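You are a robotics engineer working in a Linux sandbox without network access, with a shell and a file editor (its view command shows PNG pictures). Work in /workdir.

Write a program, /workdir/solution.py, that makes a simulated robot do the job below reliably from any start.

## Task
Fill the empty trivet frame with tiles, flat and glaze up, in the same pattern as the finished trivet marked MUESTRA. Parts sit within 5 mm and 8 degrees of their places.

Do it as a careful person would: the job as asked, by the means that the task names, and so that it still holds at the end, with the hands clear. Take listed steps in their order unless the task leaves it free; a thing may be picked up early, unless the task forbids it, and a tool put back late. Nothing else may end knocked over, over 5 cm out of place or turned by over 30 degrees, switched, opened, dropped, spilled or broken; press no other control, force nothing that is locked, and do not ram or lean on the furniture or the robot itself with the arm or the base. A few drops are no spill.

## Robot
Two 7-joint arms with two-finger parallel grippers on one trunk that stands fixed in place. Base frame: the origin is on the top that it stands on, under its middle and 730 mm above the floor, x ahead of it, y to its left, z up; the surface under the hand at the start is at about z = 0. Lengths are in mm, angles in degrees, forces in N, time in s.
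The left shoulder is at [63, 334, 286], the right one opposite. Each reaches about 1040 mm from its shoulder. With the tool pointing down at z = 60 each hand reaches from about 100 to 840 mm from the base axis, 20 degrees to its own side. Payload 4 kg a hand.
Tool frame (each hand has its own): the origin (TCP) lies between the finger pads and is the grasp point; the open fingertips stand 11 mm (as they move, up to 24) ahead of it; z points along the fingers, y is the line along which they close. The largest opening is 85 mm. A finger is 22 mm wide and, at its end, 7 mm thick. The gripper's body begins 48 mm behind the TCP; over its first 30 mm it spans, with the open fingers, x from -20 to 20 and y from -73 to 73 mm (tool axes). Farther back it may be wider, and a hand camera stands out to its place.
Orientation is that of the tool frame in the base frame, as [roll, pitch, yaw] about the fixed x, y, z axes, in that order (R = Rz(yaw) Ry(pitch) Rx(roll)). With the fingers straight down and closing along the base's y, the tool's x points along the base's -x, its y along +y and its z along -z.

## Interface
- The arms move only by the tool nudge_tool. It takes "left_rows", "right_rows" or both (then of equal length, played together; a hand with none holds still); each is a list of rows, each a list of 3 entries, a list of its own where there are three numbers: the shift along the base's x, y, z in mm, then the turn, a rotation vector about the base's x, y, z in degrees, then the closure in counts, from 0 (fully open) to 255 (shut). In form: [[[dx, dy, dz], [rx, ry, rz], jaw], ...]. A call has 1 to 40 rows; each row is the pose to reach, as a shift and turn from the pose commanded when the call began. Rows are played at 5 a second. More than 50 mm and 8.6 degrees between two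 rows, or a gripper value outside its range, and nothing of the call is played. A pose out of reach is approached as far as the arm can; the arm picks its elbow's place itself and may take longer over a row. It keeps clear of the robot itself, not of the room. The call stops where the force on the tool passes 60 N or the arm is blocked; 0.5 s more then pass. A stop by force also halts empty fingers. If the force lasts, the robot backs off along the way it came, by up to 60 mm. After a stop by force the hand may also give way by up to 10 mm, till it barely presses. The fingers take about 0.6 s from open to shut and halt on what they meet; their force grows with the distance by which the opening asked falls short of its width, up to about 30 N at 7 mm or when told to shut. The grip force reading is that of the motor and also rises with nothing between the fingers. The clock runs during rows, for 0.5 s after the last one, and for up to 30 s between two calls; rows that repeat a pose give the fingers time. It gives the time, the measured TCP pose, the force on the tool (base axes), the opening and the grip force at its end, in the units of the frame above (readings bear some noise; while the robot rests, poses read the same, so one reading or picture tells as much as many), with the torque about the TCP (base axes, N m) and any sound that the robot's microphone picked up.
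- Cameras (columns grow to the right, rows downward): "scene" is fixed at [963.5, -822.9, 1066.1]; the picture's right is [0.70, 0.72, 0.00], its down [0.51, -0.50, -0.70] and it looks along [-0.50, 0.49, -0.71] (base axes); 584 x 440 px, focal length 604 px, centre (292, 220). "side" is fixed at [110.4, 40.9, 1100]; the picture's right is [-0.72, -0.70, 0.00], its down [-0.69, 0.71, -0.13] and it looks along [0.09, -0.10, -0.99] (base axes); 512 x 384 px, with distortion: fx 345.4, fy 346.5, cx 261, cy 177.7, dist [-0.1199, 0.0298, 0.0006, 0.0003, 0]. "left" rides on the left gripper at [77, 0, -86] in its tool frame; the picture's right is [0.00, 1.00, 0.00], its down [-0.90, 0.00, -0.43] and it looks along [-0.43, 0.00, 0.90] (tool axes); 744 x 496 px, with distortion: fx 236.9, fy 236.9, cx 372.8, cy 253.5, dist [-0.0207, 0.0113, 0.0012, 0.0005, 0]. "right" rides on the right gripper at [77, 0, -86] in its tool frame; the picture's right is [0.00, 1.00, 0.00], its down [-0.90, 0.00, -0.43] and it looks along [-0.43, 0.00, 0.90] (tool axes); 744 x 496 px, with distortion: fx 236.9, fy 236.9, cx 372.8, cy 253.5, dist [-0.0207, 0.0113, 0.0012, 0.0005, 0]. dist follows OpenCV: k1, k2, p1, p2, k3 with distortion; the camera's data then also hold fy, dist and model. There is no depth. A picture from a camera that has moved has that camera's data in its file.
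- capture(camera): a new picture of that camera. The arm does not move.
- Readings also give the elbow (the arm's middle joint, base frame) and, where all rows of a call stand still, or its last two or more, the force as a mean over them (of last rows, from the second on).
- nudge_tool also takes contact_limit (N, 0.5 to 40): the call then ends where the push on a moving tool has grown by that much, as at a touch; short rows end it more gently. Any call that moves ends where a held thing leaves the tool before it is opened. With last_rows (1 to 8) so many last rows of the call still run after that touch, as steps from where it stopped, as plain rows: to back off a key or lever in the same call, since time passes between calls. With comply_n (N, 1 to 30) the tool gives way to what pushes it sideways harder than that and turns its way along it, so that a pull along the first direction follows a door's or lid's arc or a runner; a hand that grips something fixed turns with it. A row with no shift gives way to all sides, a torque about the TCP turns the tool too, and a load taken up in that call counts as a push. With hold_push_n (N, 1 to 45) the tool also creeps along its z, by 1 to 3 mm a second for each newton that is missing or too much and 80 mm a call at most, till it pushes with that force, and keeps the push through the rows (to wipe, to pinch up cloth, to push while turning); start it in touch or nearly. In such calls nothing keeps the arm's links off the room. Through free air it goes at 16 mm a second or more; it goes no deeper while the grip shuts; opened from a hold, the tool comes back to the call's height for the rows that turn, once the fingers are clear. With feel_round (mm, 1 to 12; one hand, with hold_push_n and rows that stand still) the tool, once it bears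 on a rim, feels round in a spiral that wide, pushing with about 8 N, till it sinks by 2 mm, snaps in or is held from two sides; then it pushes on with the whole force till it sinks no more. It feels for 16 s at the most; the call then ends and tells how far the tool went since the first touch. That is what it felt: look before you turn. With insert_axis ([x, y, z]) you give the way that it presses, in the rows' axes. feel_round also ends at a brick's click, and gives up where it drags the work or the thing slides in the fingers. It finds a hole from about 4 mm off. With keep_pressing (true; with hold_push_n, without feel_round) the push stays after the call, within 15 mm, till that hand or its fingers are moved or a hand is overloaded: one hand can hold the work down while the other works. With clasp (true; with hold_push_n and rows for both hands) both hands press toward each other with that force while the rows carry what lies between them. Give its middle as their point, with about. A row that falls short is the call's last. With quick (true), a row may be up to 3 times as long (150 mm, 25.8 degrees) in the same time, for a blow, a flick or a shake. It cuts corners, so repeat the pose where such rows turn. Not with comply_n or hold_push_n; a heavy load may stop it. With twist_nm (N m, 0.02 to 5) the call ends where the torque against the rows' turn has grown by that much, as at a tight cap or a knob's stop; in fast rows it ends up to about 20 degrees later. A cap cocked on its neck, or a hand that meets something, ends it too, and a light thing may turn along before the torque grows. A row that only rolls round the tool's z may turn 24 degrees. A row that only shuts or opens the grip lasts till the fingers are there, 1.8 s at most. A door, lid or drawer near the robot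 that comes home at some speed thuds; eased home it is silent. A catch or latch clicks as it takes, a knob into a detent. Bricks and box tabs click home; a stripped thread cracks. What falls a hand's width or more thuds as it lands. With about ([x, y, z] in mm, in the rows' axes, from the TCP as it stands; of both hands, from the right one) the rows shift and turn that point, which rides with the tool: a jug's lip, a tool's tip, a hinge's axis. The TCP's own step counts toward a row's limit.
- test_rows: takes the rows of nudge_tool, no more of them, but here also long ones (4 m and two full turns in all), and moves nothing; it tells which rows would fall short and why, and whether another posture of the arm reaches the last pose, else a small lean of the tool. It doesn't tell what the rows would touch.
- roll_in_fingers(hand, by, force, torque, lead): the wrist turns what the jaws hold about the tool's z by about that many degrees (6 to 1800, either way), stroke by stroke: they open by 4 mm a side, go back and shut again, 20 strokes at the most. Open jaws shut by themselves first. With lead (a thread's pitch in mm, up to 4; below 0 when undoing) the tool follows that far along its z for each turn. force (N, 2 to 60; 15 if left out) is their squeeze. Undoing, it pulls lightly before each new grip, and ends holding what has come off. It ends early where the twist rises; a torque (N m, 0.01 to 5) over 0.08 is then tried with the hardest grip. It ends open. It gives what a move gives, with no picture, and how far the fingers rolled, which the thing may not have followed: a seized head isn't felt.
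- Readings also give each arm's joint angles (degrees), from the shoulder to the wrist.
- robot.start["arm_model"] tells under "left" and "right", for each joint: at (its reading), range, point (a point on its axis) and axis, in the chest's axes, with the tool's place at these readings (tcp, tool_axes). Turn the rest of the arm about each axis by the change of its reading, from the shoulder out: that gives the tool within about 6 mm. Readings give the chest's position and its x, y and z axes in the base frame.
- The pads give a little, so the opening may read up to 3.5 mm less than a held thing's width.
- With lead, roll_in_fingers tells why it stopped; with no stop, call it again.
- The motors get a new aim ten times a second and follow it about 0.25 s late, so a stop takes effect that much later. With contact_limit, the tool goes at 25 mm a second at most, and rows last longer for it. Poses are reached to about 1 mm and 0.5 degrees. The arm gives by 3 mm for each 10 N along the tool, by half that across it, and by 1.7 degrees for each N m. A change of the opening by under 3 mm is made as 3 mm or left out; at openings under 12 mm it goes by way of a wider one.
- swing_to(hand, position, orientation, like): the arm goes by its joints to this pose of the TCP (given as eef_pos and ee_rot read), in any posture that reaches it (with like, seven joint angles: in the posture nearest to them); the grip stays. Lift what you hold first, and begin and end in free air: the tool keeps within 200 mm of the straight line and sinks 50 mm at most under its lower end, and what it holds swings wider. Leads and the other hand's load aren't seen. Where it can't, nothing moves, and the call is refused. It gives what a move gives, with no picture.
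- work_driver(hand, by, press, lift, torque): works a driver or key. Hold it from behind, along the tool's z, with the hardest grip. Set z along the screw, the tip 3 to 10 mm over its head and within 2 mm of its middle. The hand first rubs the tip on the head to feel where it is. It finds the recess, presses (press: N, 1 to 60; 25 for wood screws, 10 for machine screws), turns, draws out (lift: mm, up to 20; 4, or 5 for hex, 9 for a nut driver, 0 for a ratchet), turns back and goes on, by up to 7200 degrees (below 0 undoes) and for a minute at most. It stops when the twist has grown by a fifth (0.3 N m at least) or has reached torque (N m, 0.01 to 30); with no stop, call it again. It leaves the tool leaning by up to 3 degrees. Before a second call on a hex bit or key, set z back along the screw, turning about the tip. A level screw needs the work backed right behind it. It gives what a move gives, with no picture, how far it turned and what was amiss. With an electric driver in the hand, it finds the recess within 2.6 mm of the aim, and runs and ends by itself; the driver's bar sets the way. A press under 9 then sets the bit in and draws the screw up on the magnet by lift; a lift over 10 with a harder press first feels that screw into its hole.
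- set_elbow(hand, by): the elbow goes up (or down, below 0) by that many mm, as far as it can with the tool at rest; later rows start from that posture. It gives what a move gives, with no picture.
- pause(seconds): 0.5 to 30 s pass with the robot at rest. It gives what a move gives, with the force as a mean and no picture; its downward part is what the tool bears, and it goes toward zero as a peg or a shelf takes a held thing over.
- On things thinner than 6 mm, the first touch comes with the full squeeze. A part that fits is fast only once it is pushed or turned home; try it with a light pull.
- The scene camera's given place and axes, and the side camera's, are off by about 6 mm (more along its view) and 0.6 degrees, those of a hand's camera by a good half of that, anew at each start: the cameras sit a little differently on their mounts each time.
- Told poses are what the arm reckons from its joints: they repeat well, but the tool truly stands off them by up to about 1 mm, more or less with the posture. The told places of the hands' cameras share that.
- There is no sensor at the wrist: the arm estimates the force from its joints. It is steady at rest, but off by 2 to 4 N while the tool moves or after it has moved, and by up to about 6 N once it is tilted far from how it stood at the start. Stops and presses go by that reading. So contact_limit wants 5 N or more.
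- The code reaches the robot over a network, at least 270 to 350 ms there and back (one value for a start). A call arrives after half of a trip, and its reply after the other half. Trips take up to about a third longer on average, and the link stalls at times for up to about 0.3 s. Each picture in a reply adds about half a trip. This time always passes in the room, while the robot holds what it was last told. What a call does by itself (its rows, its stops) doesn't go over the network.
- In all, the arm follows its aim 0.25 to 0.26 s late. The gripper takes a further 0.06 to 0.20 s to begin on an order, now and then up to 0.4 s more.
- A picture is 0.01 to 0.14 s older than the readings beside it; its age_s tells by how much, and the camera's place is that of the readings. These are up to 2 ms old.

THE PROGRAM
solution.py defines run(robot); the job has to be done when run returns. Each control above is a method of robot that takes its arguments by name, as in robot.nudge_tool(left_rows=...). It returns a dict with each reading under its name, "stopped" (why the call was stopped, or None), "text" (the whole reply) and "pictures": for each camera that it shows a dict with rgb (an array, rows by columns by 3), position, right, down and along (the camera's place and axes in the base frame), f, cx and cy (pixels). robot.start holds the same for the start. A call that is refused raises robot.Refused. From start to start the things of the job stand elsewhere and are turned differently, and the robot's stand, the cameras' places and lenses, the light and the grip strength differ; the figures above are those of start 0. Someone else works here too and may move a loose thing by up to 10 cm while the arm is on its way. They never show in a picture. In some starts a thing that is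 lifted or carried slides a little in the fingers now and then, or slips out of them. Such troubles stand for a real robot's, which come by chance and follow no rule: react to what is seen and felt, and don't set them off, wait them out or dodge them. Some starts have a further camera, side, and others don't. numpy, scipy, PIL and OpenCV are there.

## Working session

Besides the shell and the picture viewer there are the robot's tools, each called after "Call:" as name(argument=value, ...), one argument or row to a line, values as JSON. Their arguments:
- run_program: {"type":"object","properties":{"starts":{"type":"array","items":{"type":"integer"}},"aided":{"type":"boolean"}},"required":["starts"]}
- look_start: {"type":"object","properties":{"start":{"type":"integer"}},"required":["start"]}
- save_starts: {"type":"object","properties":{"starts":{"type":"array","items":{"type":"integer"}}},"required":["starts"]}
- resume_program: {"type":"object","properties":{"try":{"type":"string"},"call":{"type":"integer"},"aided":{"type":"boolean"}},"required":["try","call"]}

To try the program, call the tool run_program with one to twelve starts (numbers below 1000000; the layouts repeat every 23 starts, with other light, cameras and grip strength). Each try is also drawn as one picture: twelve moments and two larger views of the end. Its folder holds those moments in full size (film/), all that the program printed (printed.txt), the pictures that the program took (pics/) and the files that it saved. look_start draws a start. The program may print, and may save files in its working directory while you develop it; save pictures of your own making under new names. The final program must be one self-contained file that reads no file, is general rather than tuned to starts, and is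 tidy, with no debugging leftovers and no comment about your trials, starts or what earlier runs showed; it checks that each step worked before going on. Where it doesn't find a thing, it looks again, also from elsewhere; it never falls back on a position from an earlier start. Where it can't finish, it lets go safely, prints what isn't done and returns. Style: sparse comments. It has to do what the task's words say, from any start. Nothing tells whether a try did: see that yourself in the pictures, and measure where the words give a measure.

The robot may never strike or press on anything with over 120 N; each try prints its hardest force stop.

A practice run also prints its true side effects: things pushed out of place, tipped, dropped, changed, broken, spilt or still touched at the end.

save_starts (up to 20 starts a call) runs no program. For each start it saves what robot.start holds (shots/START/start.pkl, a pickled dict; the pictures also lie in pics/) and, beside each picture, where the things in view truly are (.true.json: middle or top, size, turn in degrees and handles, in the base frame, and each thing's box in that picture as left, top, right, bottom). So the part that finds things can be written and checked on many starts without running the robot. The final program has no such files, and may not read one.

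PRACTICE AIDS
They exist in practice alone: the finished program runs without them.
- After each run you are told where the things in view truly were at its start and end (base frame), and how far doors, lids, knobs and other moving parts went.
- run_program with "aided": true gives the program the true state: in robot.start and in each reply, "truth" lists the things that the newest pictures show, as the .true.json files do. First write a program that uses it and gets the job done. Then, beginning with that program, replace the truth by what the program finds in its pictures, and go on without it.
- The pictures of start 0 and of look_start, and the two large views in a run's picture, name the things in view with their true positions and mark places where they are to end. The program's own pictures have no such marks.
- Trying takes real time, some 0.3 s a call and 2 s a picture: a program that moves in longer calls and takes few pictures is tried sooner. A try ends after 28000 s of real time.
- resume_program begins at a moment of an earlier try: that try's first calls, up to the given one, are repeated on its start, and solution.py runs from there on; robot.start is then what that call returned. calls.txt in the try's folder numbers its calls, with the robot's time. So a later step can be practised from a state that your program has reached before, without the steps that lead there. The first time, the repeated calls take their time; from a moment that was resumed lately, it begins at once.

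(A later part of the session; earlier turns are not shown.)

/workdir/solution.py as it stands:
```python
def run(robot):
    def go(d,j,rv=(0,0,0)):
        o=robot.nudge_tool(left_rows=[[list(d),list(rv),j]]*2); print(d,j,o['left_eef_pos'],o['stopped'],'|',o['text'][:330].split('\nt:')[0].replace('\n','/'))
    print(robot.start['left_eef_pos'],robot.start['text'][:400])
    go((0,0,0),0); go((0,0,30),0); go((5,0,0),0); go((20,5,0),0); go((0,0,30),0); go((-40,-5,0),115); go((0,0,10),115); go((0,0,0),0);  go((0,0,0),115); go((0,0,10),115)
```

```bash
cd /workdir && ls && cat build.sh && wc -l src/*.py && cat src/1_geometry.py src/2_vision.py
```

```text
__pycache__
base.py
build.sh
col.py
dev
grid.py
mont.py
pics
runs
shots
solution.py
src
start0
tr.py
v
#!/bin/bash
# build.sh [dev [extra files]]
cd /workdir
python3 - "$@" <<'PY'
import sys,glob
parts=[open(f).read().rstrip()+"\n" for f in sorted(glob.glob('src/*.py'))]
if len(sys.argv)>1: parts+=[open(f).read() for f in ['dev/suffix.py']+sys.argv[2:]]
open('solution.py','w').write("\n\n".join(parts))
PY
python3 -m py_compile solution.py && wc -l solution.py
  223 src/1_geometry.py
  319 src/2_vision.py
  276 src/3_world.py
  167 src/4_arm.py
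  418 src/5_job.py
 1403 total
"""Fill the empty trivet frame with tiles in the pattern of the sample.

The hand cameras find the frame, the sample and the tiles by fitting their edges. The
squares and every other diamond go in first, close to the walls, which leaves the play
of the joints to the last four diamonds. Lengths are in mm, angles in degrees.
"""
import copy
import itertools
from collections import Counter, namedtuple
from functools import lru_cache

import cv2
import numpy as np
from scipy.ndimage import gaussian_filter1d
from scipy.spatial.transform import Rotation

PITCH = 44.0  # side of a place in the star
JOINT = 1.2
THICK = 14.0
GLAZE = 1.0
BOARD = 8.0
FLOOR = 10.0
RIM = 17.0
LABEL = 58.0
INNER = 75.7  # half widths of a trivet
OUTER = 90.9
APEX = PITCH + JOINT * 0.5 ** 0.5
UP = np.array([0.0, 0.0, 1.0])


# ---------------------------------------------------------------- geometry

def unit(angle):
    return np.array([np.cos(np.radians(angle)), np.sin(np.radians(angle)), 0.0])


def bearing(vector):
    return np.degrees(np.arctan2(vector[1], vector[0]))


def wrap(angle, period=360):
    return (angle + period / 2) % period - period / 2


def nearest(values, value):
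    return min(values, key=lambda other: abs(other - value))


def turn(vector):
    return cv2.Rodrigues(np.radians(np.asarray(vector, float)))[0]


def rotvec(matrix):
    return Rotation.from_matrix(matrix).as_rotvec(degrees=True)


def norm(vectors):
    return np.linalg.norm(vectors, axis=-1)


def tipping(axis):
    """The rotation vector that tips the vertical onto the axis."""
    side = np.array([-axis[1], axis[0], 0.0])
    return side / (norm(side) + 1e-12) * np.degrees(np.arctan2(norm(side), axis[2]))


class Pose:
    def __init__(self, p=(0, 0, 0), R=np.eye(3)):
        self.p, self.R = np.array(p, float), np.array(R, float)

    def __matmul__(self, other):
        if isinstance(other, Pose):
            return Pose(self @ other.p, self.R @ other.R)
        return np.asarray(other, float) @ self.R.T + self.p

    def inv(self):
        return Pose(-self.p @ self.R, self.R.T)

    def moved(self, shift, spin=(0, 0, 0)):
        return Pose(self.p + shift, turn(spin) @ self.R)

    def levelled(self, z):
        return flat([self.p[0], self.p[1], z], self.yaw)

    @property
    def yaw(self):
        return bearing(self.R[:, 0])

    @property
    def tilt(self):
        return np.degrees(np.arccos(min(1.0, abs(self.R[2, 2]))))


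def flat(p, yaw=0):
    return Pose(p, turn(UP * yaw))


def downward(p, heading):
    """A tool pose with the fingers down and the camera on the side of the heading."""
    return Pose(p, turn(UP * heading) @ np.diag([1.0, -1.0, -1.0]))


def hull(points):
    return cv2.convexHull(np.float32(points)[:, :2].copy())[:, 0].astype(float)


def normals(polygon):
    sides = np.roll(polygon, -1, 0) - polygon
    return np.c_[sides[:, 1], -sides[:, 0]] / (norm(sides)[:, None] + 1e-9)


def outside(polygon, points):
    """How far points lie beyond the sides of a convex polygon; negative inside."""
    n = normals(polygon)
    return (points[..., :2] @ n.T - (polygon * n).sum(1)).max(-1)


def gap(a, b, shifts):
    """The gap between two convex polygons for each shift of the first."""
    n = np.vstack([normals(a), -normals(b)])
    return ((b @ n.T).min(0) - (a @ n.T).max(0) - shifts @ n.T).max(-1)


def edge_points(corners, count, margin, sides=None):
    """Points along the sides of an anticlockwise polygon, and the sides' directions."""
    points, along = [], []
    for i in sides or range(len(corners)):
        side = corners[(i + 1) % len(corners)] - corners[i]
        points += [corners[i] + side * t for t in np.linspace(margin, 1 - margin, count)]
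        along += [side / norm(side)] * count
    return np.array(points), np.array(along)


class Shape:
    """A tile's form. The origin is the middle of the glaze."""

    def __init__(self, name, angle):
        half = np.radians(angle / 2)
        self.name = name
        self.width = PITCH * np.sin(2 * half) - JOINT
        long, short = self.width / 2 / np.sin(half), self.width / 2 / np.cos(half)
        self.corners = np.array([[long, 0, 0], [0, short, 0], [-long, 0, 0], [0, -short, 0]])
        self.solid = np.vstack([self.corners, self.corners - UP * THICK])
        self.points, self.along = edge_points(self.corners, 10, 0.14)
        self.face = np.vstack([self.points[::2] * 0.7, self.points[::4] * 0.35])
        self.period = 90 if angle == 90 else 180
        self.grips = [(side * angle / 2 + flip, self.width)
                      for side in (1, -1) for flip in (0, 180)]
        if angle < 90:
            self.grips += [(90, 2 * long), (-90, 2 * long)]


DIAMOND, SQUARE = Shape("diamond", 45), Shape("square", 90)


def square(half, z):
    return np.array([unit(45 + 90 * i) * half * 2 ** 0.5 + UP * z for i in range(4)])


QUARTERS = [flat([0, 0, 0], 90 * i) for i in range(4)]
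TRIANGLES = [q @ [[APEX, 0, RIM], [INNER, APEX - INNER, RIM], [INNER, INNER - APEX, RIM]]
             for q in QUARTERS]
WALLS = TRIANGLES + [q @ [[x, y, RIM] for x in (INNER, OUTER) for y in (-OUTER, OUTER)]
                     for q in QUARTERS]

Slot = namedtuple("Slot", "shape pose aim stage")
Grip = namedtuple("Grip", "angle width spread depth shift lean roll")


def make_slots():
    slots = []
    for quarter in QUARTERS:
        for stage, (shape, angle, radius, snug) in enumerate([
                (SQUARE, 45, PITCH * (1 + 0.5 ** 0.5), [1.0, 1.0, 0]),
                (DIAMOND, 22.5, PITCH * np.cos(np.pi / 8), [1.5, 0.1, 0]),
                (DIAMOND, 67.5, PITCH * np.cos(np.pi / 8), [0.5, -0.2, 0])]):
            pose = flat(unit(angle) * radius + UP * (FLOOR + THICK), angle)
            slots.append(Slot(shape, quarter @ pose, quarter @ pose.moved(snug), stage))
    return slots


SLOTS = make_slots()


def fingertip(opening):
    """How far the fingertips stand ahead of the TCP."""
    return float(np.interp(opening, [0, 15, 30, 44, 55, 65, 75, 85],
                           [23.7, 23.9, 23.2, 21.7, 19.8, 17.5, 14.6, 11.0]))


def finger_sections(opening):
    """Cuts through one finger from the tip back: tool z, half width, inner y, outer y."""
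    tip, half = fingertip(opening), opening / 2
    return [(tip, 11, half, half + 7), (tip - 20, 11, half, half + 10),
            (tip - 38, 13, half, half + 14), (tip - 46, 14, 0.9 * half, half + 31),
            (-50, 20, 0.6 * half, 47 + 0.6 * half), (-70, 20, 0, 62 + 0.2 * half)]




@lru_cache(None)
def finger_points(opening, spread=None):
    """Points on the fingers in the tool frame, as they close from the spread to the opening."""
    cuts = np.array(finger_sections(opening))
    cuts[:, 3] += ((spread or opening) - opening) / 2
    cuts = np.vstack([cuts, (cuts[1:] + cuts[:-1]) / 2])
    return np.array([[x, side * y, z] for (z, width, inner, outer), count
                     in zip(cuts, [9] + [3] * len(cuts)) for side in (1, -1)
                     for x in np.linspace(-width, width, count)
                     for y in np.linspace(outer, inner, count // 2)])


HAND_POINTS = np.array(
    [unit(angle) * 46 - UP * z for angle in range(0, 360, 30) for z in (75, 110, 160)]
    + [[x, y, z] for x in (70, 102) for y in (-24, 24) for z in (-70, -115)])


@lru_cache(None)
def grip_pose(grip):
    """The tool's pose in the tile's coordinates."""
    R = turn(UP * grip.angle) @ turn([grip.roll, 0, 0]) @ turn([0, grip.lean, 0])
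    tips = Pose(unit(grip.angle) * grip.shift - UP * grip.depth, R)
    return tips @ downward(UP * fingertip(grip.width), 0)
# ---------------------------------------------------------------- vision

COLOURS = ("yellow", "green", "blue", "black")
TABLE_RGB = np.array([157.0, 178.0, 161.0])
CONTRAST = {"yellow": (0.2, 0.8, -1.1), "green": (-0.7, 1.2, -0.6), "blue": (-0.3, -0.75, 1.1),
            "black": (-1.0, -0.5, 0.9), "rim": (0.3, -0.9, -0.3), "cream": (0.3, 0.4, 0.3)}

Fit = namedtuple("Fit", "pose seen support cost")


def shrink(mask, size):
    return cv2.erode(mask.astype(np.uint8), np.ones((size, size), np.uint8)) > 0


def hsv(rgb):
    return cv2.split(cv2.cvtColor(cv2.GaussianBlur(rgb, (0, 0), 0.7), cv2.COLOR_RGB2HSV))


class View:
    """A hand camera's picture, balanced on the table's colour and sorted by material."""

    def __init__(self, picture, tool, opening, mount):
        self.tool, self.cam = tool, tool @ mount
        self.focal = np.array([picture["f"], picture.get("fy", picture["f"])])
        self.centre = np.array([picture["cx"], picture["cy"]])
        self.dist = np.array(picture.get("dist", np.zeros(5)), float)
        self.rgb = np.float32(picture["rgb"])
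        self.clear = self.beside_gripper(opening)
        hue, sat, val = hsv(self.rgb)
        table = self.clear & (hue > 75) & (hue < 190) & (sat > 0.06) & (sat < 0.27) & (val > 80)
        if table.sum() > 4000:
            self.rgb *= np.float32(TABLE_RGB / np.median(self.rgb[table], axis=0))
            hue, sat, val = hsv(self.rgb)
        greenish = (hue > 85) & (hue < 178)
        self.masks = {name: mask & self.clear for name, mask in {
            "yellow": (hue > 33) & (hue < 54) & (sat > 0.57) & (val > 75),
            "green": greenish & (sat > 0.31) & (val > 35),
            "blue": (hue > 205) & (hue < 250) & (sat > 0.3) & (val > 50),
            "black": (sat < 0.24) & (val < 90) & ~(greenish & (sat > 0.07)),
            "table": greenish & (sat > 0.05) & (sat <= 0.31) & (val > 60),
            "wood": (hue > 12) & (hue < 34) & (sat > 0.22) & (sat < 0.62),
        }.items()}

    def beside_gripper(self, opening):
        mask = np.ones(self.rgb.shape[:2], np.uint8)
        cuts = finger_sections(opening)
        parts = list(zip(cuts, cuts[1:])) + [[(-58, 32, 0, 40), (-70, 32, 0, 40)]]
        for side, part in itertools.product((1, -1), parts):
            self.paint(mask, self.tool @ [[x, side * y, z] for z, width, inner, outer in part
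                                          for x in (-width, width) for y in (inner, outer)], 0)
        mask[[0, -1]] = mask[:, [0, -1]] = 0
        return mask > 0

    def within(self, pose):
        """The same picture in the coordinates of the given pose."""
        view = copy.copy(self)
        view.cam, view.tool = pose.inv() @ self.cam, pose.inv() @ self.tool
        return view

    def without(self, solids):
        """The same picture with all that the solids hide masked out."""
        view, mask = copy.copy(self), self.clear.astype(np.uint8)
        for solid in solids:
            self.paint(mask, solid, 0)
        view.clear = mask > 0
        return view

    def paint(self, mask, solid, value):
        pixels = self.project(solid)
        if np.abs(pixels).max() < 2e4:
            cv2.fillConvexPoly(mask, np.int32(hull(pixels).round()), value)

    def project(self, points):
        q = (points - self.cam.p) @ self.cam.R
        depth = np.maximum(q[..., 2], 1e-3)
        x, y = np.clip(q[..., 0] / depth, -9, 9), np.clip(q[..., 1] / depth, -9, 9)
        k1, k2, p1, p2, k3 = self.dist
        r = x * x + y * y
        gain = 1 + r * (k1 + r * (k2 + r * k3))
        return np.stack([x * gain + 2 * p1 * x * y + p2 * (r + 2 * x * x),
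                         y * gain + p1 * (r + 2 * y * y) + 2 * p2 * x * y],
                        -1) * self.focal + self.centre

    def ideal(self, pixels):
        scaled = (np.asarray(pixels, float) - self.centre) / self.focal
        return cv2.undistortPoints(scaled[:, None], np.eye(3), self.dist)[:, 0]

    def on_plane(self, pixels, z):
        rays = np.c_[self.ideal(pixels), np.ones(len(pixels))] @ self.cam.R.T
        return self.cam.p + rays * (z - self.cam.p[2]) / np.minimum(rays[:, 2:], -1e-3)

    def at(self, mask, pixels):
        cols = np.clip(pixels[..., 0].round(), 0, mask.shape[1] - 1).astype(int)
        rows = np.clip(pixels[..., 1].round(), 0, mask.shape[0] - 1).astype(int)
        return mask[rows, cols]

    def sees(self, points):
        return self.at(self.clear, self.project(points))

    def shows(self, material, points):
        pixels = self.project(points)
        return self.at(self.masks[material], pixels) & self.at(self.clear, pixels)

    def find_edges(self, points, along, material, reach):
        """Seek the material's border across each point: pixels, normals, visible, found."""
        pixels = self.project(points)
        tangent = self.project(points + along * 0.5) - pixels
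        tangent /= norm(tangent)[:, None] + 1e-9
        normal = np.c_[-tangent[:, 1], tangent[:, 0]]
        steps = np.arange(-reach - 3.5, reach + 3.6, 0.5)
        line = pixels[:, None] + normal[:, None] * steps[:, None]
        profile = np.mean([cv2.remap(self.rgb, np.float32(line + tangent[:, None] * side), None,
                                     cv2.INTER_LINEAR) for side in (-1.2, 0, 1.2)], axis=0)
        slope = -gaussian_filter1d(profile @ CONTRAST[material], 1.4, axis=1, order=1)
        if material in self.masks:
            slope *= self.at(self.masks[material], line - normal[:, None] * 3)
        index = (slope * (1 - 0.3 * (steps / reach) ** 2))[:, 7:-7].argmax(1) + 7
        rows = np.arange(len(points))
        window = profile[rows[:, None], index[:, None] + np.arange(-7, 7)] ** 1.25 / 4

        # Unmix the colours, so that neither a dark joint nor a bare flank shifts the edge.
        inner, outer = window[:, :2].mean(1), window[:, -2:].mean(1)
        flank = np.array([60.0, 30.0, 17.0]) * (material in self.masks)
        spread = outer[:, :, None] * outer[:, None] + np.outer(flank, flank) + 80 * np.eye(3)
        weight = np.linalg.solve(spread, (inner - outer)[..., None])
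        share = ((window - outer[:, None]) @ weight)[..., 0]
        share /= share[:, :2].mean(1, keepdims=True) + 1e-9
        offset = steps[index] - 3.65 + 0.5 * np.clip(2 * share - 0.5, 0, 1).sum(1)
        edge = pixels + normal * offset[:, None]
        visible = self.at(self.clear, pixels - 4 * normal) & self.at(self.clear, pixels + 4 * normal)
        return edge, normal, visible, visible & (slope[rows, index] > 2)

    def linearise(self, points, edge, normal, pivot):
        """Edge errors in pixels and their slopes by a shift and a turn about the pivot."""
        pixels = self.project(points)
        nudged = self.project(points[:, None] + 0.01 * np.eye(3)) - pixels[:, None]
        slope = (nudged * normal[:, None]).sum(2) / 0.01
        return (((edge - pixels) * normal).sum(1),
                np.c_[slope, np.radians(np.cross(points - pivot, slope))])


def facing(view, pose, points, along):
    """Above zero where the flank under an edge is turned toward the camera."""
    sight = pose.inv() @ view.cam.p - points
    return (np.cross(along, UP) * sight).sum(1) / norm(sight)


def tile_edges(shape, colour):
    def edges(view, pose):
        sunk = GLAZE * (facing(view, pose, shape.points, shape.along) > 0)
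        return [(shape.points - sunk[:, None] * UP, shape.along, colour)]
    return edges


RIM_EDGES = edge_points(square(OUTER, RIM), 24, 0.04)
TRIANGLE_EDGES = np.concatenate([edge_points(t, 8, 0.18) for t in TRIANGLES], axis=1)
BASE_EDGES = np.concatenate([edge_points(t, 10, 0.25, [1]) for t in TRIANGLES], axis=1)


def trivet_edges(cream):
    def edges(view, pose):
        points, along = RIM_EDGES
        far = facing(view, pose, points, along) < -0.03
        return [(points[far], along[far], "rim"), (*cream, "cream")]
    return edges


def measure(edges, pose, view, reach):
    """The model's points that were found, their pixels and normals, and the visible count."""
    parts, visible = [], 0
    for points, along, material in edges(view, pose):
        if len(points):
            edge, normal, shown, found = view.find_edges(
                pose @ points, along @ pose.R.T, material, reach)
            parts.append((points[found], edge[found], normal[found]))
            visible += shown.sum()
    return [np.concatenate(column) for column in zip(*parts)] + [visible]


def fit(edges, pose, views, slack, reaches=(5, 2), prior=None):
    """Fit a pose to the edges in the views; slack is how far it may stray from the prior."""
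    prior, stiffness = prior or pose, 1 / np.square(slack, dtype=float)
    for reach in reaches:
        found = [measure(edges, pose, view, reach) for view in views]
        for scale in (reach / 2, reach / 3, reach / 5):
            error, slope = (np.concatenate(part) for part in zip(*[
                view.linearise(pose @ points, edge, normal, pose.p)
                for view, (points, edge, normal, _) in zip(views, found)]))
            weighted = slope.T / (1 + (error / scale) ** 2) / 0.4 ** 2
            stray = np.r_[pose.p - prior.p, rotvec(pose.R @ prior.R.T)]
            step = np.linalg.solve(weighted @ slope + np.diag(stiffness),
                                   weighted @ error - stiffness * stray)
            pose = pose.moved(step[:3], step[3:])
    seen = sum(part[3] for part in found)
    error = np.abs(error - slope @ step)
    misfit = np.minimum(error, 1.2) @ np.minimum(error, 1.2) + 1.44 * (seen - len(error))
    return Fit(pose, seen, (error < 0.9).sum() / max(seen, 1),
               (misfit + 0.16 * stiffness @ (stray + step) ** 2) / max(seen, 1))


def fit_trivet(view, pose, tiles):
    """Refine a trivet's pose; tiles are those in it, in its coordinates."""
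    local = view.within(pose).without([tile.solid for tile in tiles])
    own_edges = trivet_edges(TRIANGLE_EDGES[:, local.sees(TRIANGLE_EDGES[0])])

    def edges(view, pose):
        yield from own_edges(view, pose)
        for tile in tiles:
            for points, along, colour in tile_edges(tile.shape, tile.colour)(view, pose @ tile.pose):
                yield tile.pose @ points[::2], along[::2] @ tile.pose.R.T, colour

    return fit(edges, pose, [view], (20, 20, 0.3, 0.1, 0.1, 10), (8, 4, 2))


def find_trivets(view, table):
    """The poses of all trivets in the view, from a template of rim and triangles."""
    cell = 3.0
    steps = np.arange(-450, 451, cell)
    ground = np.dstack(np.meshgrid(steps + view.cam.p[0], steps + view.cam.p[1], [RIM]))
    usable = view.sees(ground) & (outside(table, ground) < 0)
    light = np.clip((view.at(view.rgb[..., 1], view.project(ground)) - 60) / 80, 0, 1)
    light = np.float32(np.where(usable, light, 0.5))
    patch = np.dstack(np.meshgrid(*[np.arange(-47, 48) * cell] * 2, [0.0]))
    yaws, scores = np.arange(-45, 45, 3), []
    for yaw in yaws:
        local = flat([0, 0, 0], -yaw) @ patch
        far, near = np.abs(local[..., :2]).max(2), np.abs(local[..., :2]).min(2)
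        parts = [((far < INNER) & (far - near > APEX), 1.0),
                 ((far > INNER) & (far < OUTER), -1.6), ((far > OUTER) & (far < OUTER + 9), 0.6)]
        kernel = sum(part * weight / part.sum() for part, weight in parts)
        scores.append(cv2.filter2D(light, -1, np.float32(kernel)))
    score, best_yaw = np.max(scores, 0) * usable, yaws[np.argmax(scores, 0)]
    poses = []
    for _ in range(5):
        peak = np.unravel_index(score.argmax(), score.shape)
        if score[peak] < 0.6:
            break
        start = flat(ground[peak] - UP * RIM, best_yaw[peak])
        result = fit(trivet_edges(BASE_EDGES), start, [view], (20, 20, 4, 0.6, 0.6, 10), (8, 4, 2))
        good = result.seen > 50 and result.support > 0.62
        poses += [result.pose.levelled(0)] if good else []
        score[norm(ground - ground[peak]) < (170 if good else 25)] = 0
    return poses


def read_pattern(view, trivet):
    """The colour in each slot: None where there is no tile, '?' where it is hidden."""
    pattern = []
    for slot in SLOTS:
        face = trivet @ slot.pose @ slot.shape.face
        count, colour = max((view.shows(colour, face).sum(), colour) for colour in COLOURS)
        visible = view.sees(face).sum()
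        pattern.append("?" if visible < len(face) / 2 else colour if count > visible / 2 else None)
    return pattern


def blob_corners(outline):
    """The four corners of a parallelogram's outline, anticlockwise as seen."""
    points = hull(outline)
    spans = norm(points[:, None] - points)
    a, b = points[list(np.unravel_index(spans.argmax(), spans.shape))]
    side = (points - a) @ [a[1] - b[1], b[0] - a[0]]
    return np.array([a, points[side.argmax()], b, points[side.argmin()]])


def tile_guesses(view, pixels):
    """The shape with these corners, and its likely poses, level and tilted."""
    ground = view.on_plane(pixels, BOARD + THICK)
    middle, diagonals = ground.mean(0), norm(ground[:2] - ground[2:])
    shape = DIAMOND if diagonals.max() > 1.6 * diagonals.min() else SQUARE
    first = diagonals.argmax()
    poses = [flat(middle, bearing(ground[first] - ground[first + 2]))]
    ideal = np.ascontiguousarray(view.ideal(np.roll(pixels, -first, 0)))
    for spin in cv2.solvePnPGeneric(shape.corners, ideal, np.eye(3), None,
                                    flags=cv2.SOLVEPNP_IPPE)[1]:
        if np.isfinite(spin).all():
            poses.append(Pose(middle, view.cam.R @ cv2.Rodrigues(spin)[0]))
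    return shape, [pose for pose in poses if pose.R[2, 2] > 0.5]


def fit_tile(views, shape, colour, guess, grounds, noise):
    """Fit a tile that rests on one of the grounds; a tilt within the noise counts as none."""
    edges = tile_edges(shape, colour)
    free = fit(edges, guess, views, (8, 8, 6, 15, 15, 10), (7, 4, 2))
    top = THICK + nearest(grounds, free.pose.p[2] - THICK)
    if free.pose.tilt < 14 and -9 < free.pose.p[2] - top < 6:
        level = fit(edges, free.pose.levelled(top), views, (8, 8, 1e-3, 1e-3, 1e-3, 10), (5, 2))
        if level.cost < free.cost + 0.03 or free.pose.tilt < noise:
            return level._replace(pose=level.pose.levelled(top))
    lowest = (free.pose @ shape.solid)[:, 2].min()
    rise, sight = nearest(grounds, lowest) - lowest, views[0].cam.p - free.pose.p
    return free._replace(pose=free.pose.moved(sight * rise / sight[2])) if rise > -4 else free


def calibrate(mount, views, frame):
    """Refine a camera's mount from several views of the empty frame."""
    start, edges = mount, trivet_edges(TRIANGLE_EDGES)
    jitter = np.diag(np.square([0.3] * 3 + [0.12] * 3))
    stiffness = 1 / np.square([3] * 3 + [0.4] * 3 + [20, 20, 0.1, 0.02, 0.02, 10])
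    for _ in range(3):
        matrix, vector = np.diag(stiffness), np.zeros(12)
        vector[:6] = -stiffness[:6] * np.r_[mount.p - start.p, rotvec(mount.R @ start.R.T)]
        for view in views:
            view.cam = view.tool @ mount
            own = fit(edges, frame, [view], (9, 9, 5, 1, 1, 3), (12, 5, 2))
            if own.support < 0.6 or own.seen < 50:
                continue
            points, edge, normal, _ = measure(edges, own.pose, view, 2)
            keep = np.abs(view.linearise(own.pose @ points, edge, normal, frame.p)[0]) < 0.6
            line = (frame @ points[keep], edge[keep], normal[keep])
            error, by_camera = view.linearise(*line, view.cam.p)
            slope = np.c_[-by_camera @ np.kron(np.eye(2), view.tool.R),
                          view.linearise(*line, frame.p)[1]]
            noise = 0.4 ** 2 * np.eye(len(error)) + by_camera @ jitter @ by_camera.T
            weighted = np.linalg.solve(noise, slope).T
            matrix, vector = matrix + weighted @ slope, vector + weighted @ error
        steps = np.linalg.solve(matrix, vector).reshape(2, 2, 3)
        mount, frame = mount.moved(*steps[0]), frame.moved(*steps[1]).levelled(0)
    return mount
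```

```bash
cd /workdir && cat src/3_world.py src/4_arm.py
```

```text
# ---------------------------------------------------------------- what lies on the table

class Tile:
    def __init__(self, colour, shape, pose, blur=np.inf):
        self.colour, self.shape, self.pose, self.blur = colour, shape, pose, blur

    def at(self, pose):
        return Tile(self.colour, self.shape, pose)

    @property
    def solid(self):
        return self.pose @ self.shape.solid

    @property
    def level(self):
        return self.pose.tilt < 0.01

    def miss(self, pose):
        """The distance and the angle by which the tile is off a level pose."""
        return (norm((self.pose.p - pose.p)[:2]),
                abs(wrap(self.pose.yaw - pose.yaw, self.shape.period)))

    def shown_by(self, view):
        face = self.pose @ self.shape.face
        return view.shows(self.colour, face).sum() > 0.7 * view.sees(face).sum()


def blur(view, point):
    """How coarsely the view shows a point: its distance, lengthened by the slant."""
    sight = view.cam.p - point
    return sight @ sight / max(sight[2], 1)


class Terrain:
    """A map of the bare table, the boards, and the air that was seen to be empty."""

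    CELL = 5.0
    HEIGHTS = (36, 48, 60, 72, 90, 110)

    def __init__(self):
        self.cells = np.dstack(np.meshgrid(
            np.arange(-150, 850, self.CELL), np.arange(-900, 900, self.CELL), [0.0]))
        self.wood = np.zeros(self.cells.shape[:2])
        self.empty = np.zeros((len(self.HEIGHTS), *self.wood.shape), bool)
        self.table = hull(square(50, 0))
        self.off_board, self.layers = np.zeros(self.wood.shape), []

    def under(self, view):
        return norm(self.cells - view.cam.p) < 1.7 * view.cam.p[2]

    def extend_table(self, view):
        cells = self.cells[self.under(view)]
        bare = view.at(shrink(view.masks["table"], 9), view.project(cells))
        self.table = hull(np.vstack([self.table, cells[bare, :2]]))

    def update(self, view, solids):
        bare, near = view.without(solids), self.under(view)
        cells = self.cells[near]
        vote = 1.0 * bare.shows("wood", cells + UP * BOARD) - bare.shows("table", cells)
        self.wood[near] = np.clip(self.wood[near] + vote, -2, 2)
        low = view.masks["table"] | view.masks["wood"] | (view.clear & ~bare.clear)
        low = shrink(~shrink(~low, 7), 9) & view.clear
        for empty, z in zip(self.empty, self.HEIGHTS):
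            empty[near] |= view.at(low, view.project(cells + UP * z))
        board = ~shrink(~shrink(self.wood > 0, 3), 3)
        self.off_board = self.distance(self.distance(board) < self.distance(self.wood < 0))
        self.layers = [(z + 12, self.distance(~empty)) for z, empty in zip(self.HEIGHTS, self.empty)]
        self.layers.append((BOARD, self.off_board))

    def distance(self, mask):
        away, within = (cv2.distanceTransform(np.uint8(m), cv2.DIST_L2, 5) for m in (~mask, mask))
        return (np.minimum(away, 99) - np.minimum(within, 99)) * self.CELL

    def at(self, layer, points):
        index = ((points - self.cells[0, 0]) / self.CELL).round().astype(int)
        return layer[index[..., 1].clip(0, len(layer) - 1), index[..., 0].clip(0, len(layer.T) - 1)]

    def room(self, points):
        return np.min([points[..., 2]] + [np.maximum(self.at(layer, points), points[..., 2] - top)
                                          for top, layer in self.layers], 0)


class World:
    def __init__(self, posts):
        self.posts = [(hull([post + unit(angle) * 58 for angle in range(0, 360, 30)]), 300.0)
                      for post in posts]
        self.terrain = Terrain()
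        self.frame = self.sample = self.pattern = None
        self.frame_seen = False
        self.tiles = []

    def update(self, view):
        self.track_trivets(view)
        self.track_tiles(view)
        self.find_tiles(view)
        if view.cam.p[2] > 170:
            trivets = [pose @ np.vstack([square(OUTER, 0), square(OUTER, FLOOR + THICK)])
                       for pose in (self.frame, self.sample) if pose]
            self.terrain.update(view, trivets + [tile.solid for tile in self.tiles])

    def sample_tiles(self):
        return [Tile(colour, slot.shape, slot.pose) for colour, slot in zip(self.pattern, SLOTS)]

    def track_trivets(self, view):
        self.terrain.extend_table(view)
        self.frame_seen, lost = False, not (self.frame and self.sample)
        if self.frame:
            lost |= not self.track_frame(view)
        if self.sample and blur(view, self.sample.p) < 500:
            result = fit_trivet(view, self.sample, self.sample_tiles())
            if result.seen > 120 and result.support > 0.6:
                self.sample = result.pose.levelled(0)
            lost |= result.seen > 120 and result.support <= 0.6
        for pose in find_trivets(view, self.terrain.table) if lost else []:
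            self.identify(view, pose)

    def track_frame(self, view):
        """Refine the frame's pose. False if the view shows that it has gone."""
        if blur(view, self.frame.p) > 500:
            return True
        seated = [tile.at(self.frame.inv() @ tile.pose) for tile in self.seated().values()]
        result = fit_trivet(view.without([tile.solid for tile in self.loose()]), self.frame, seated)
        self.frame_seen = result.seen > 35 and result.support > 0.6
        if self.frame_seen:
            self.move_frame(result.pose.levelled(0))
        return self.frame_seen or result.seen <= 35

    def move_frame(self, pose):
        for tile in self.tiles:
            if self.frame and self.inside(self.frame, tile.pose.p):
                tile.pose = pose @ self.frame.inv() @ tile.pose
        self.frame = pose

    def identify(self, view, pose):
        def like(known):
            yaw = known.yaw if known else 0
            return flat(pose.p, yaw + wrap(pose.yaw - yaw, 90))

        pattern = read_pattern(view, like(self.sample))
        nearer = self.frame and self.sample and (
            norm(pose.p - self.frame.p) < norm(pose.p - self.sample.p))
        if pattern.count(None) > 5 or (nearer and len(self.seated()) > 3):
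            self.move_frame(like(self.frame))
            self.track_frame(view)
        elif None not in pattern and (self.pattern or "?" not in pattern):
            self.sample, self.pattern = like(self.sample), self.pattern or pattern
            self.tiles = [tile for tile in self.tiles if not self.part_of_sample(tile.pose.p)]

    @staticmethod
    def inside(trivet, point, half=OUTER):
        return bool(trivet) and np.abs(trivet.inv() @ point)[:2].max() < half

    def part_of_sample(self, point):
        return self.inside(self.sample, point, INNER) and point[2] < FLOOR + THICK + 8

    def grounds(self, tile):
        """The heights of what the tile's lowest part can be resting on."""
        point = tile.pose.p if tile.pose.tilt < 5 else tile.solid[tile.solid[:, 2].argmin()]
        if self.inside(self.frame, point, INNER + 3):
            return [FLOOR]
        off_board = self.terrain.at(self.terrain.off_board, point)
        return [BOARD] if off_board < -15 else [0, BOARD]

    def refit(self, tile, views):
        crowded = tile.shape is DIAMOND and self.inside(self.frame, tile.pose.p, INNER)
        result = fit_tile(views, tile.shape, tile.colour, tile.pose, self.grounds(tile),
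                          7 if crowded and len(views) == 1 else 4)
        good = result.support > 0.7 and tile.at(result.pose).shown_by(views[-1])
        return result if good else None

    def track_tiles(self, view):
        for tile in list(self.tiles):
            coarse = blur(view, tile.pose.p)
            outline = tile.pose @ (tile.shape.points * 1.15)
            if coarse > max(260, min(tile.blur + 20, 700)) or view.sees(outline).mean() < 0.8:
                continue
            result = self.refit(tile, [view])
            if result:
                tile.pose, tile.blur = result.pose, coarse
            elif coarse < 1.5 * view.cam.p[2]:
                self.tiles.remove(tile)

    def find_tiles(self, view):
        known = self.tiles + [tile.at(self.sample @ tile.pose)
                              for tile in (self.sample_tiles() if self.sample else [])]
        for colour in COLOURS:
            rest = view.without([tile.pose @ (tile.shape.corners * 1.08)
                                 for tile in known if tile.colour == colour])
            mask = ~shrink(~shrink(view.masks[colour] & rest.clear, 3), 3)
            for outline in cv2.findContours(np.uint8(mask), cv2.RETR_EXTERNAL,
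                                            cv2.CHAIN_APPROX_NONE)[0]:
                if len(outline) > 25:
                    self.add_tile(view, colour, outline[:, 0].astype(float))

    def add_tile(self, view, colour, outline):
        ground = view.on_plane(outline, BOARD + THICK)
        middle = ground.mean(0)
        if (not 450 < cv2.contourArea(np.float32(ground[:, :2])) < 3200
                or blur(view, middle) > 700 or outside(self.terrain.table, middle) > 30):
            return
        shape, guesses = tile_guesses(view, blob_corners(outline))
        fits = [self.refit(Tile(colour, shape, guess), [view]) for guess in guesses]
        fits = [result for result in fits if result and result.seen >= 32
                and 5 < result.pose.p[2] < 50 and result.pose.R[2, 2] > 0.5]
        if fits:
            pose = min(fits, key=lambda result: result.cost + 0.002 * result.pose.tilt).pose
            if not self.part_of_sample(pose.p):
                self.tiles = [tile for tile in self.tiles if norm(tile.pose.p - pose.p) > 12]
                self.tiles.append(Tile(colour, shape, pose, blur(view, middle)))

    def seated(self):
        """The tiles that lie flat in a slot of their colour, by slot."""
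        if not (self.frame and self.pattern):
            return {}
        return {index: tile for index, slot in enumerate(SLOTS) for tile in self.tiles
                if tile.colour == self.pattern[index] and tile.shape is slot.shape and tile.level
                and np.less(tile.miss(self.frame @ slot.pose), (4.6, 7)).all()}

    def loose(self):
        seated = self.seated().values()
        return [tile for tile in self.tiles if tile not in seated]

    def obstacles(self, skip=None):
        """Everything in the way, as outlines with the height of their tops."""
        things = [(hull(tile.solid), tile.solid[:, 2].max())
                  for tile in self.tiles if tile is not skip]
        if self.frame:
            things += [(hull(self.frame @ wall), RIM) for wall in WALLS]
        if self.sample:
            things += [(hull(self.sample @ square(OUTER, 0)), RIM),
                       (hull(self.sample @ square(INNER, 0)), FLOOR + THICK)]
        return things + self.posts

    def room(self, points, skip=None):
        """How far each point is from the nearest thing."""
        room = self.terrain.room(points)
        for outline, top in self.obstacles(skip):
            low = points[..., 2] - top < room
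            room[low] = np.minimum(room[low], np.maximum(outside(outline, points[low]),
                                                         points[low][:, 2] - top))
        return room

    def height_under(self, points):
        """The height of the tallest thing under or close beside each point."""
        things = self.obstacles() + [(hull(self.sample @ square(OUTER, 0)), LABEL)]
        return np.max([top * (outside(outline, points) < 8) for outline, top in things]
                      + [top * (self.terrain.at(layer, points) < 0)
                         for top, layer in self.terrain.layers], 0)

    def free_spots(self):
        """Places on the table or a board, and by how much each lacks room for a tile."""
        spots = self.terrain.cells[::3, ::3].reshape(-1, 3)
        spots = spots[outside(self.terrain.table, spots) < -70]
        off_board = self.terrain.at(self.terrain.off_board, spots)
        spots[:, 2] = BOARD * (off_board < 0)
        lacks = [62 - outside(outline, spots) for outline, _ in self.obstacles()] + [
            95 - self.terrain.at(self.terrain.layers[0][1], spots),
            2 * np.where(off_board < 0, 30 + off_board, 58 - off_board)]
        return spots, np.max(lacks, 0).clip(0)

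    def entry(self, index, aim, wanted):
        """The pose near a slot's aim with the wanted gap all round, and the gap it has."""
        local = self.frame.inv()
        around = [hull(wall) for wall in WALLS] + [hull(local @ tile.solid) for tile in self.tiles]
        around = [outline for outline in around if outside(outline, aim.p) < 50]
        steps = np.arange(-4, 4.01, 0.2)
        shifts = np.dstack(np.meshgrid(steps, steps, [0.0])).reshape(-1, 3)
        options = []
        for yaw in np.arange(-3, 3.1, 0.5):
            outline = hull(aim.moved(0, UP * yaw) @ SLOTS[index].shape.corners)
            gaps = np.array([gap(outline, other, shifts[:, :2]) for other in around])
            cost = (np.square((wanted - gaps).clip(0)).sum(0)
                    + 0.02 * norm(shifts) ** 2 + 0.1 * yaw ** 2)
            best = cost.argmin()
            options.append((cost[best], aim.moved(shifts[best], UP * yaw), gaps[:, best].min()))
        return min(options, key=lambda option: option[0])[1:]
# ---------------------------------------------------------------- the arms

WRIST = 309.4  # from the wrist joint to the TCP
REACH = (252.0, 716.0)  # from the shoulder to the wrist joint
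HOVER = 100.0
OPENINGS = (0, 18.3, 25.2, 29.9, 34.6, 38.3, 44, 46.9, 52.5, 62, 85.3)
COUNTS = (255, 200, 180, 165, 152, 140, 124, 115, 100, 70, 0)


class Setback(Exception):
    """A step did not go as planned."""


class Arm:
    def __init__(self, robot, name):
        self.robot, self.name = robot, name
        self.side = 1 if name == "left" else -1
        model = robot.start["arm_model"][name]
        self.shoulder = np.add(robot.start["chest position"],
                               [*model["point"][0][:2], model["point"][1][2]])
        self.base_sense = np.sign(model["axis"][0][2])
        self.z_error = 0.0
        self.read(robot.start)
        self.aim, self.jaw, self.parked = self.pose, self.opening, False
        picture = robot.start["pictures"][name]
        axes = Rotation.from_matrix(np.transpose([picture[k] for k in ("right", "down", "along")]))
        self.mount = self.pose.inv() @ Pose(picture["position"], axes.as_matrix())
        self.calibrated = False
        self.held = None  # a Tile in the tool's coordinates

    def read(self, reply):
        rotation = Rotation.from_euler("xyz", reply[self.name + "_ee_rot"], degrees=True)
        self.pose = Pose(reply[self.name + "_eef_pos"] - UP * self.z_error, rotation.as_matrix())
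        self.opening = reply[self.name + "_opening"]
        self.push = reply[self.name + "_contact_force"][2]

    def view(self):
        picture = self.robot.capture(camera=self.name)["pictures"][self.name]
        return View(picture, self.pose, self.opening, self.mount)

    def coordinates(self, pose):
        """The wrist's radius and azimuth, and the tool's height, twist and lean."""
        wrist, lean = pose @ (-UP * WRIST) - self.shoulder, tipping(-pose.R[:, 2])
        heading = bearing((turn(-lean) @ pose.R)[:, 0])
        return np.r_[norm(wrist[:2]), bearing(wrist), pose.p[2], wrap(heading - bearing(wrist)),
                     lean @ turn(UP * heading)]

    def pose_at(self, radius, azimuth, z, twist=0, *lean):
        R = turn(UP * (azimuth + twist)) @ turn(lean or (0, 0, 0)) @ downward(UP, 0).R
        return Pose([*(self.shoulder + unit(azimuth) * radius + R[:, 2] * WRIST)[:2], z], R)

    def twist(self, pose):
        return self.coordinates(pose)[3]

    def spare_reach(self, wrist):
        distance = norm(wrist - self.shoulder)
        return np.minimum(distance - REACH[0], REACH[1] - distance)

    def reaches(self, pose):
        return abs(self.twist(pose)) < 140 and all(
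            self.spare_reach(pose @ (-UP * WRIST) + UP * lift) > 0 for lift in (0, 30))

    def reaches_upright(self, points):
        """Whether it can take tiles whose glaze is at the points with upright fingers."""
        return self.spare_reach(points + UP * (WRIST + 18)) > 6

    def viewpoint(self, target, twist, z=HOVER):
        """A pose from which the camera sees the target, leaning where the reach asks for it."""
        azimuth = bearing(target - self.shoulder)
        upright = downward(np.r_[target[:2], z] - unit(azimuth + twist) * 20, azimuth + twist)
        for lean in sorted(range(-40, 41, 4), key=abs):
            pose = upright.moved(0, unit(azimuth + 90) * lean)
            if self.reaches(pose):
                return pose
        raise Setback("a place is out of reach")

    def arc(self, start, goal, bow=0):
        """A way on which the wrist circles the shoulder and the last joint stays in range."""
        first, last = self.coordinates(start), self.coordinates(goal)
        count = int(max(norm(goal.p - start.p) / 30, abs(last[3] - first[3]) / 20)) + 2
        poses = []
        for share in np.linspace(0, 1, count):
            values = first + (last - first) * share
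            values[0] = max(values[0] + bow * np.sin(np.pi * share), min(values[0], REACH[0]))
            poses.append(self.pose_at(*values))
        return poses

    def rows(self, poses):
        jaw = int(round(np.interp(self.jaw, OPENINGS, COUNTS)))
        return {self.name + "_rows": [[(pose.p - self.aim.p).tolist(),
                                       rotvec(pose.R @ self.aim.R.T).tolist(), jaw] for pose in poses]}

    def can_follow(self, poses):
        poses = poses[::-(len(poses) // 40 + 1)][::-1]
        return "short" not in self.robot.test_rows(**self.rows(poses))["text"]

    def play(self, poses, **options):
        """Play one call's rows. Tells why they stopped, if they did."""
        reply = self.robot.nudge_tool(**self.rows(poses), **options)
        self.read(reply)
        self.aim = poses[-1]
        astray = norm(self.pose.p - self.aim.p) > 6 or norm(rotvec(self.pose.R @ self.aim.R.T)) > 4
        if reply["stopped"] or astray:
            self.aim = self.pose
        if self.held and self.opening < 10:
            self.held = None
            raise Setback("the tile slipped out of the fingers")
        return reply["stopped"] or ("the arm fell short" if astray else None)

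    def follow(self, poses, speed, touch=None):
        """Move through the poses, at speed mm a second. True if a touch ended the move."""
        poses = [self.aim] + poses
        shifts = [b.p - a.p for a, b in zip(poses, poses[1:])]
        spins = [rotvec(b.R @ a.R.T) for a, b in zip(poses, poses[1:])]
        times = np.r_[0, np.cumsum(np.maximum(norm(shifts) * 5 / speed, norm(spins) / 8) + 1e-6)]
        rows = []
        for time in np.linspace(0, times[-1], int(times[-1]) + 2)[1:]:
            place = np.interp(time, times, np.arange(len(times)))
            i = min(int(place), len(shifts) - 1)
            rows.append(poses[i].moved(shifts[i] * (place - i), spins[i] * (place - i)))
        size = 20 if norm(spins).sum() > 160 else 40
        for first in range(0, len(rows), size):
            stopped = self.play(rows[first:first + size], **({"contact_limit": touch} if touch else {}))
            if stopped and touch:
                return True
            if stopped:
                raise Setback(stopped)
        return False

    def settle(self, goal, tolerance=0.5):
        """Take out what the joints' friction leaves of the last move."""
        for _ in range(2):
            error = goal.p - self.pose.p
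            if tolerance < norm(error) < 3:
                self.play([self.aim.moved(error)] * 2)

    def grip(self, opening):
        self.jaw = opening
        self.play([self.aim] * 2)

    def rise(self, z):
        if self.pose.p[2] < z - 2:
            self.follow([self.aim.moved(UP * (z - self.aim.p[2]))], 90)

    def travel(self, goal, opening=OPENINGS[-1]):
        """Go to a pose in free air with an empty hand."""
        self.rise(min(HOVER, goal.p[2]))
        self.jaw, self.parked = opening, False
        level = min(max(self.aim.p[2], goal.p[2]), 180)
        ends = [pose.moved(UP * max(0, level - pose.p[2])) for pose in (self.aim, goal)]
        self.follow(self.arc(*ends) + [goal], 210)

    def park(self):
        """Swing out of the other arm's way, into a posture with the elbow up."""
        if self.parked:
            return
        self.rise(220)
        azimuth = 55 * self.side
        goal = self.pose_at(300, azimuth, 270)
        try:
            self.read(self.robot.swing_to(
                hand=self.name, position=goal.p.tolist(), orientation=[180, 0, azimuth],
                like=[float(azimuth * self.base_sense), 0, 0, 115, 0, 65, 0]))
            self.aim = goal if norm(self.pose.p - goal.p) < 6 else self.pose
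        except self.robot.Refused:
            self.travel(goal)
        self.parked = True
```

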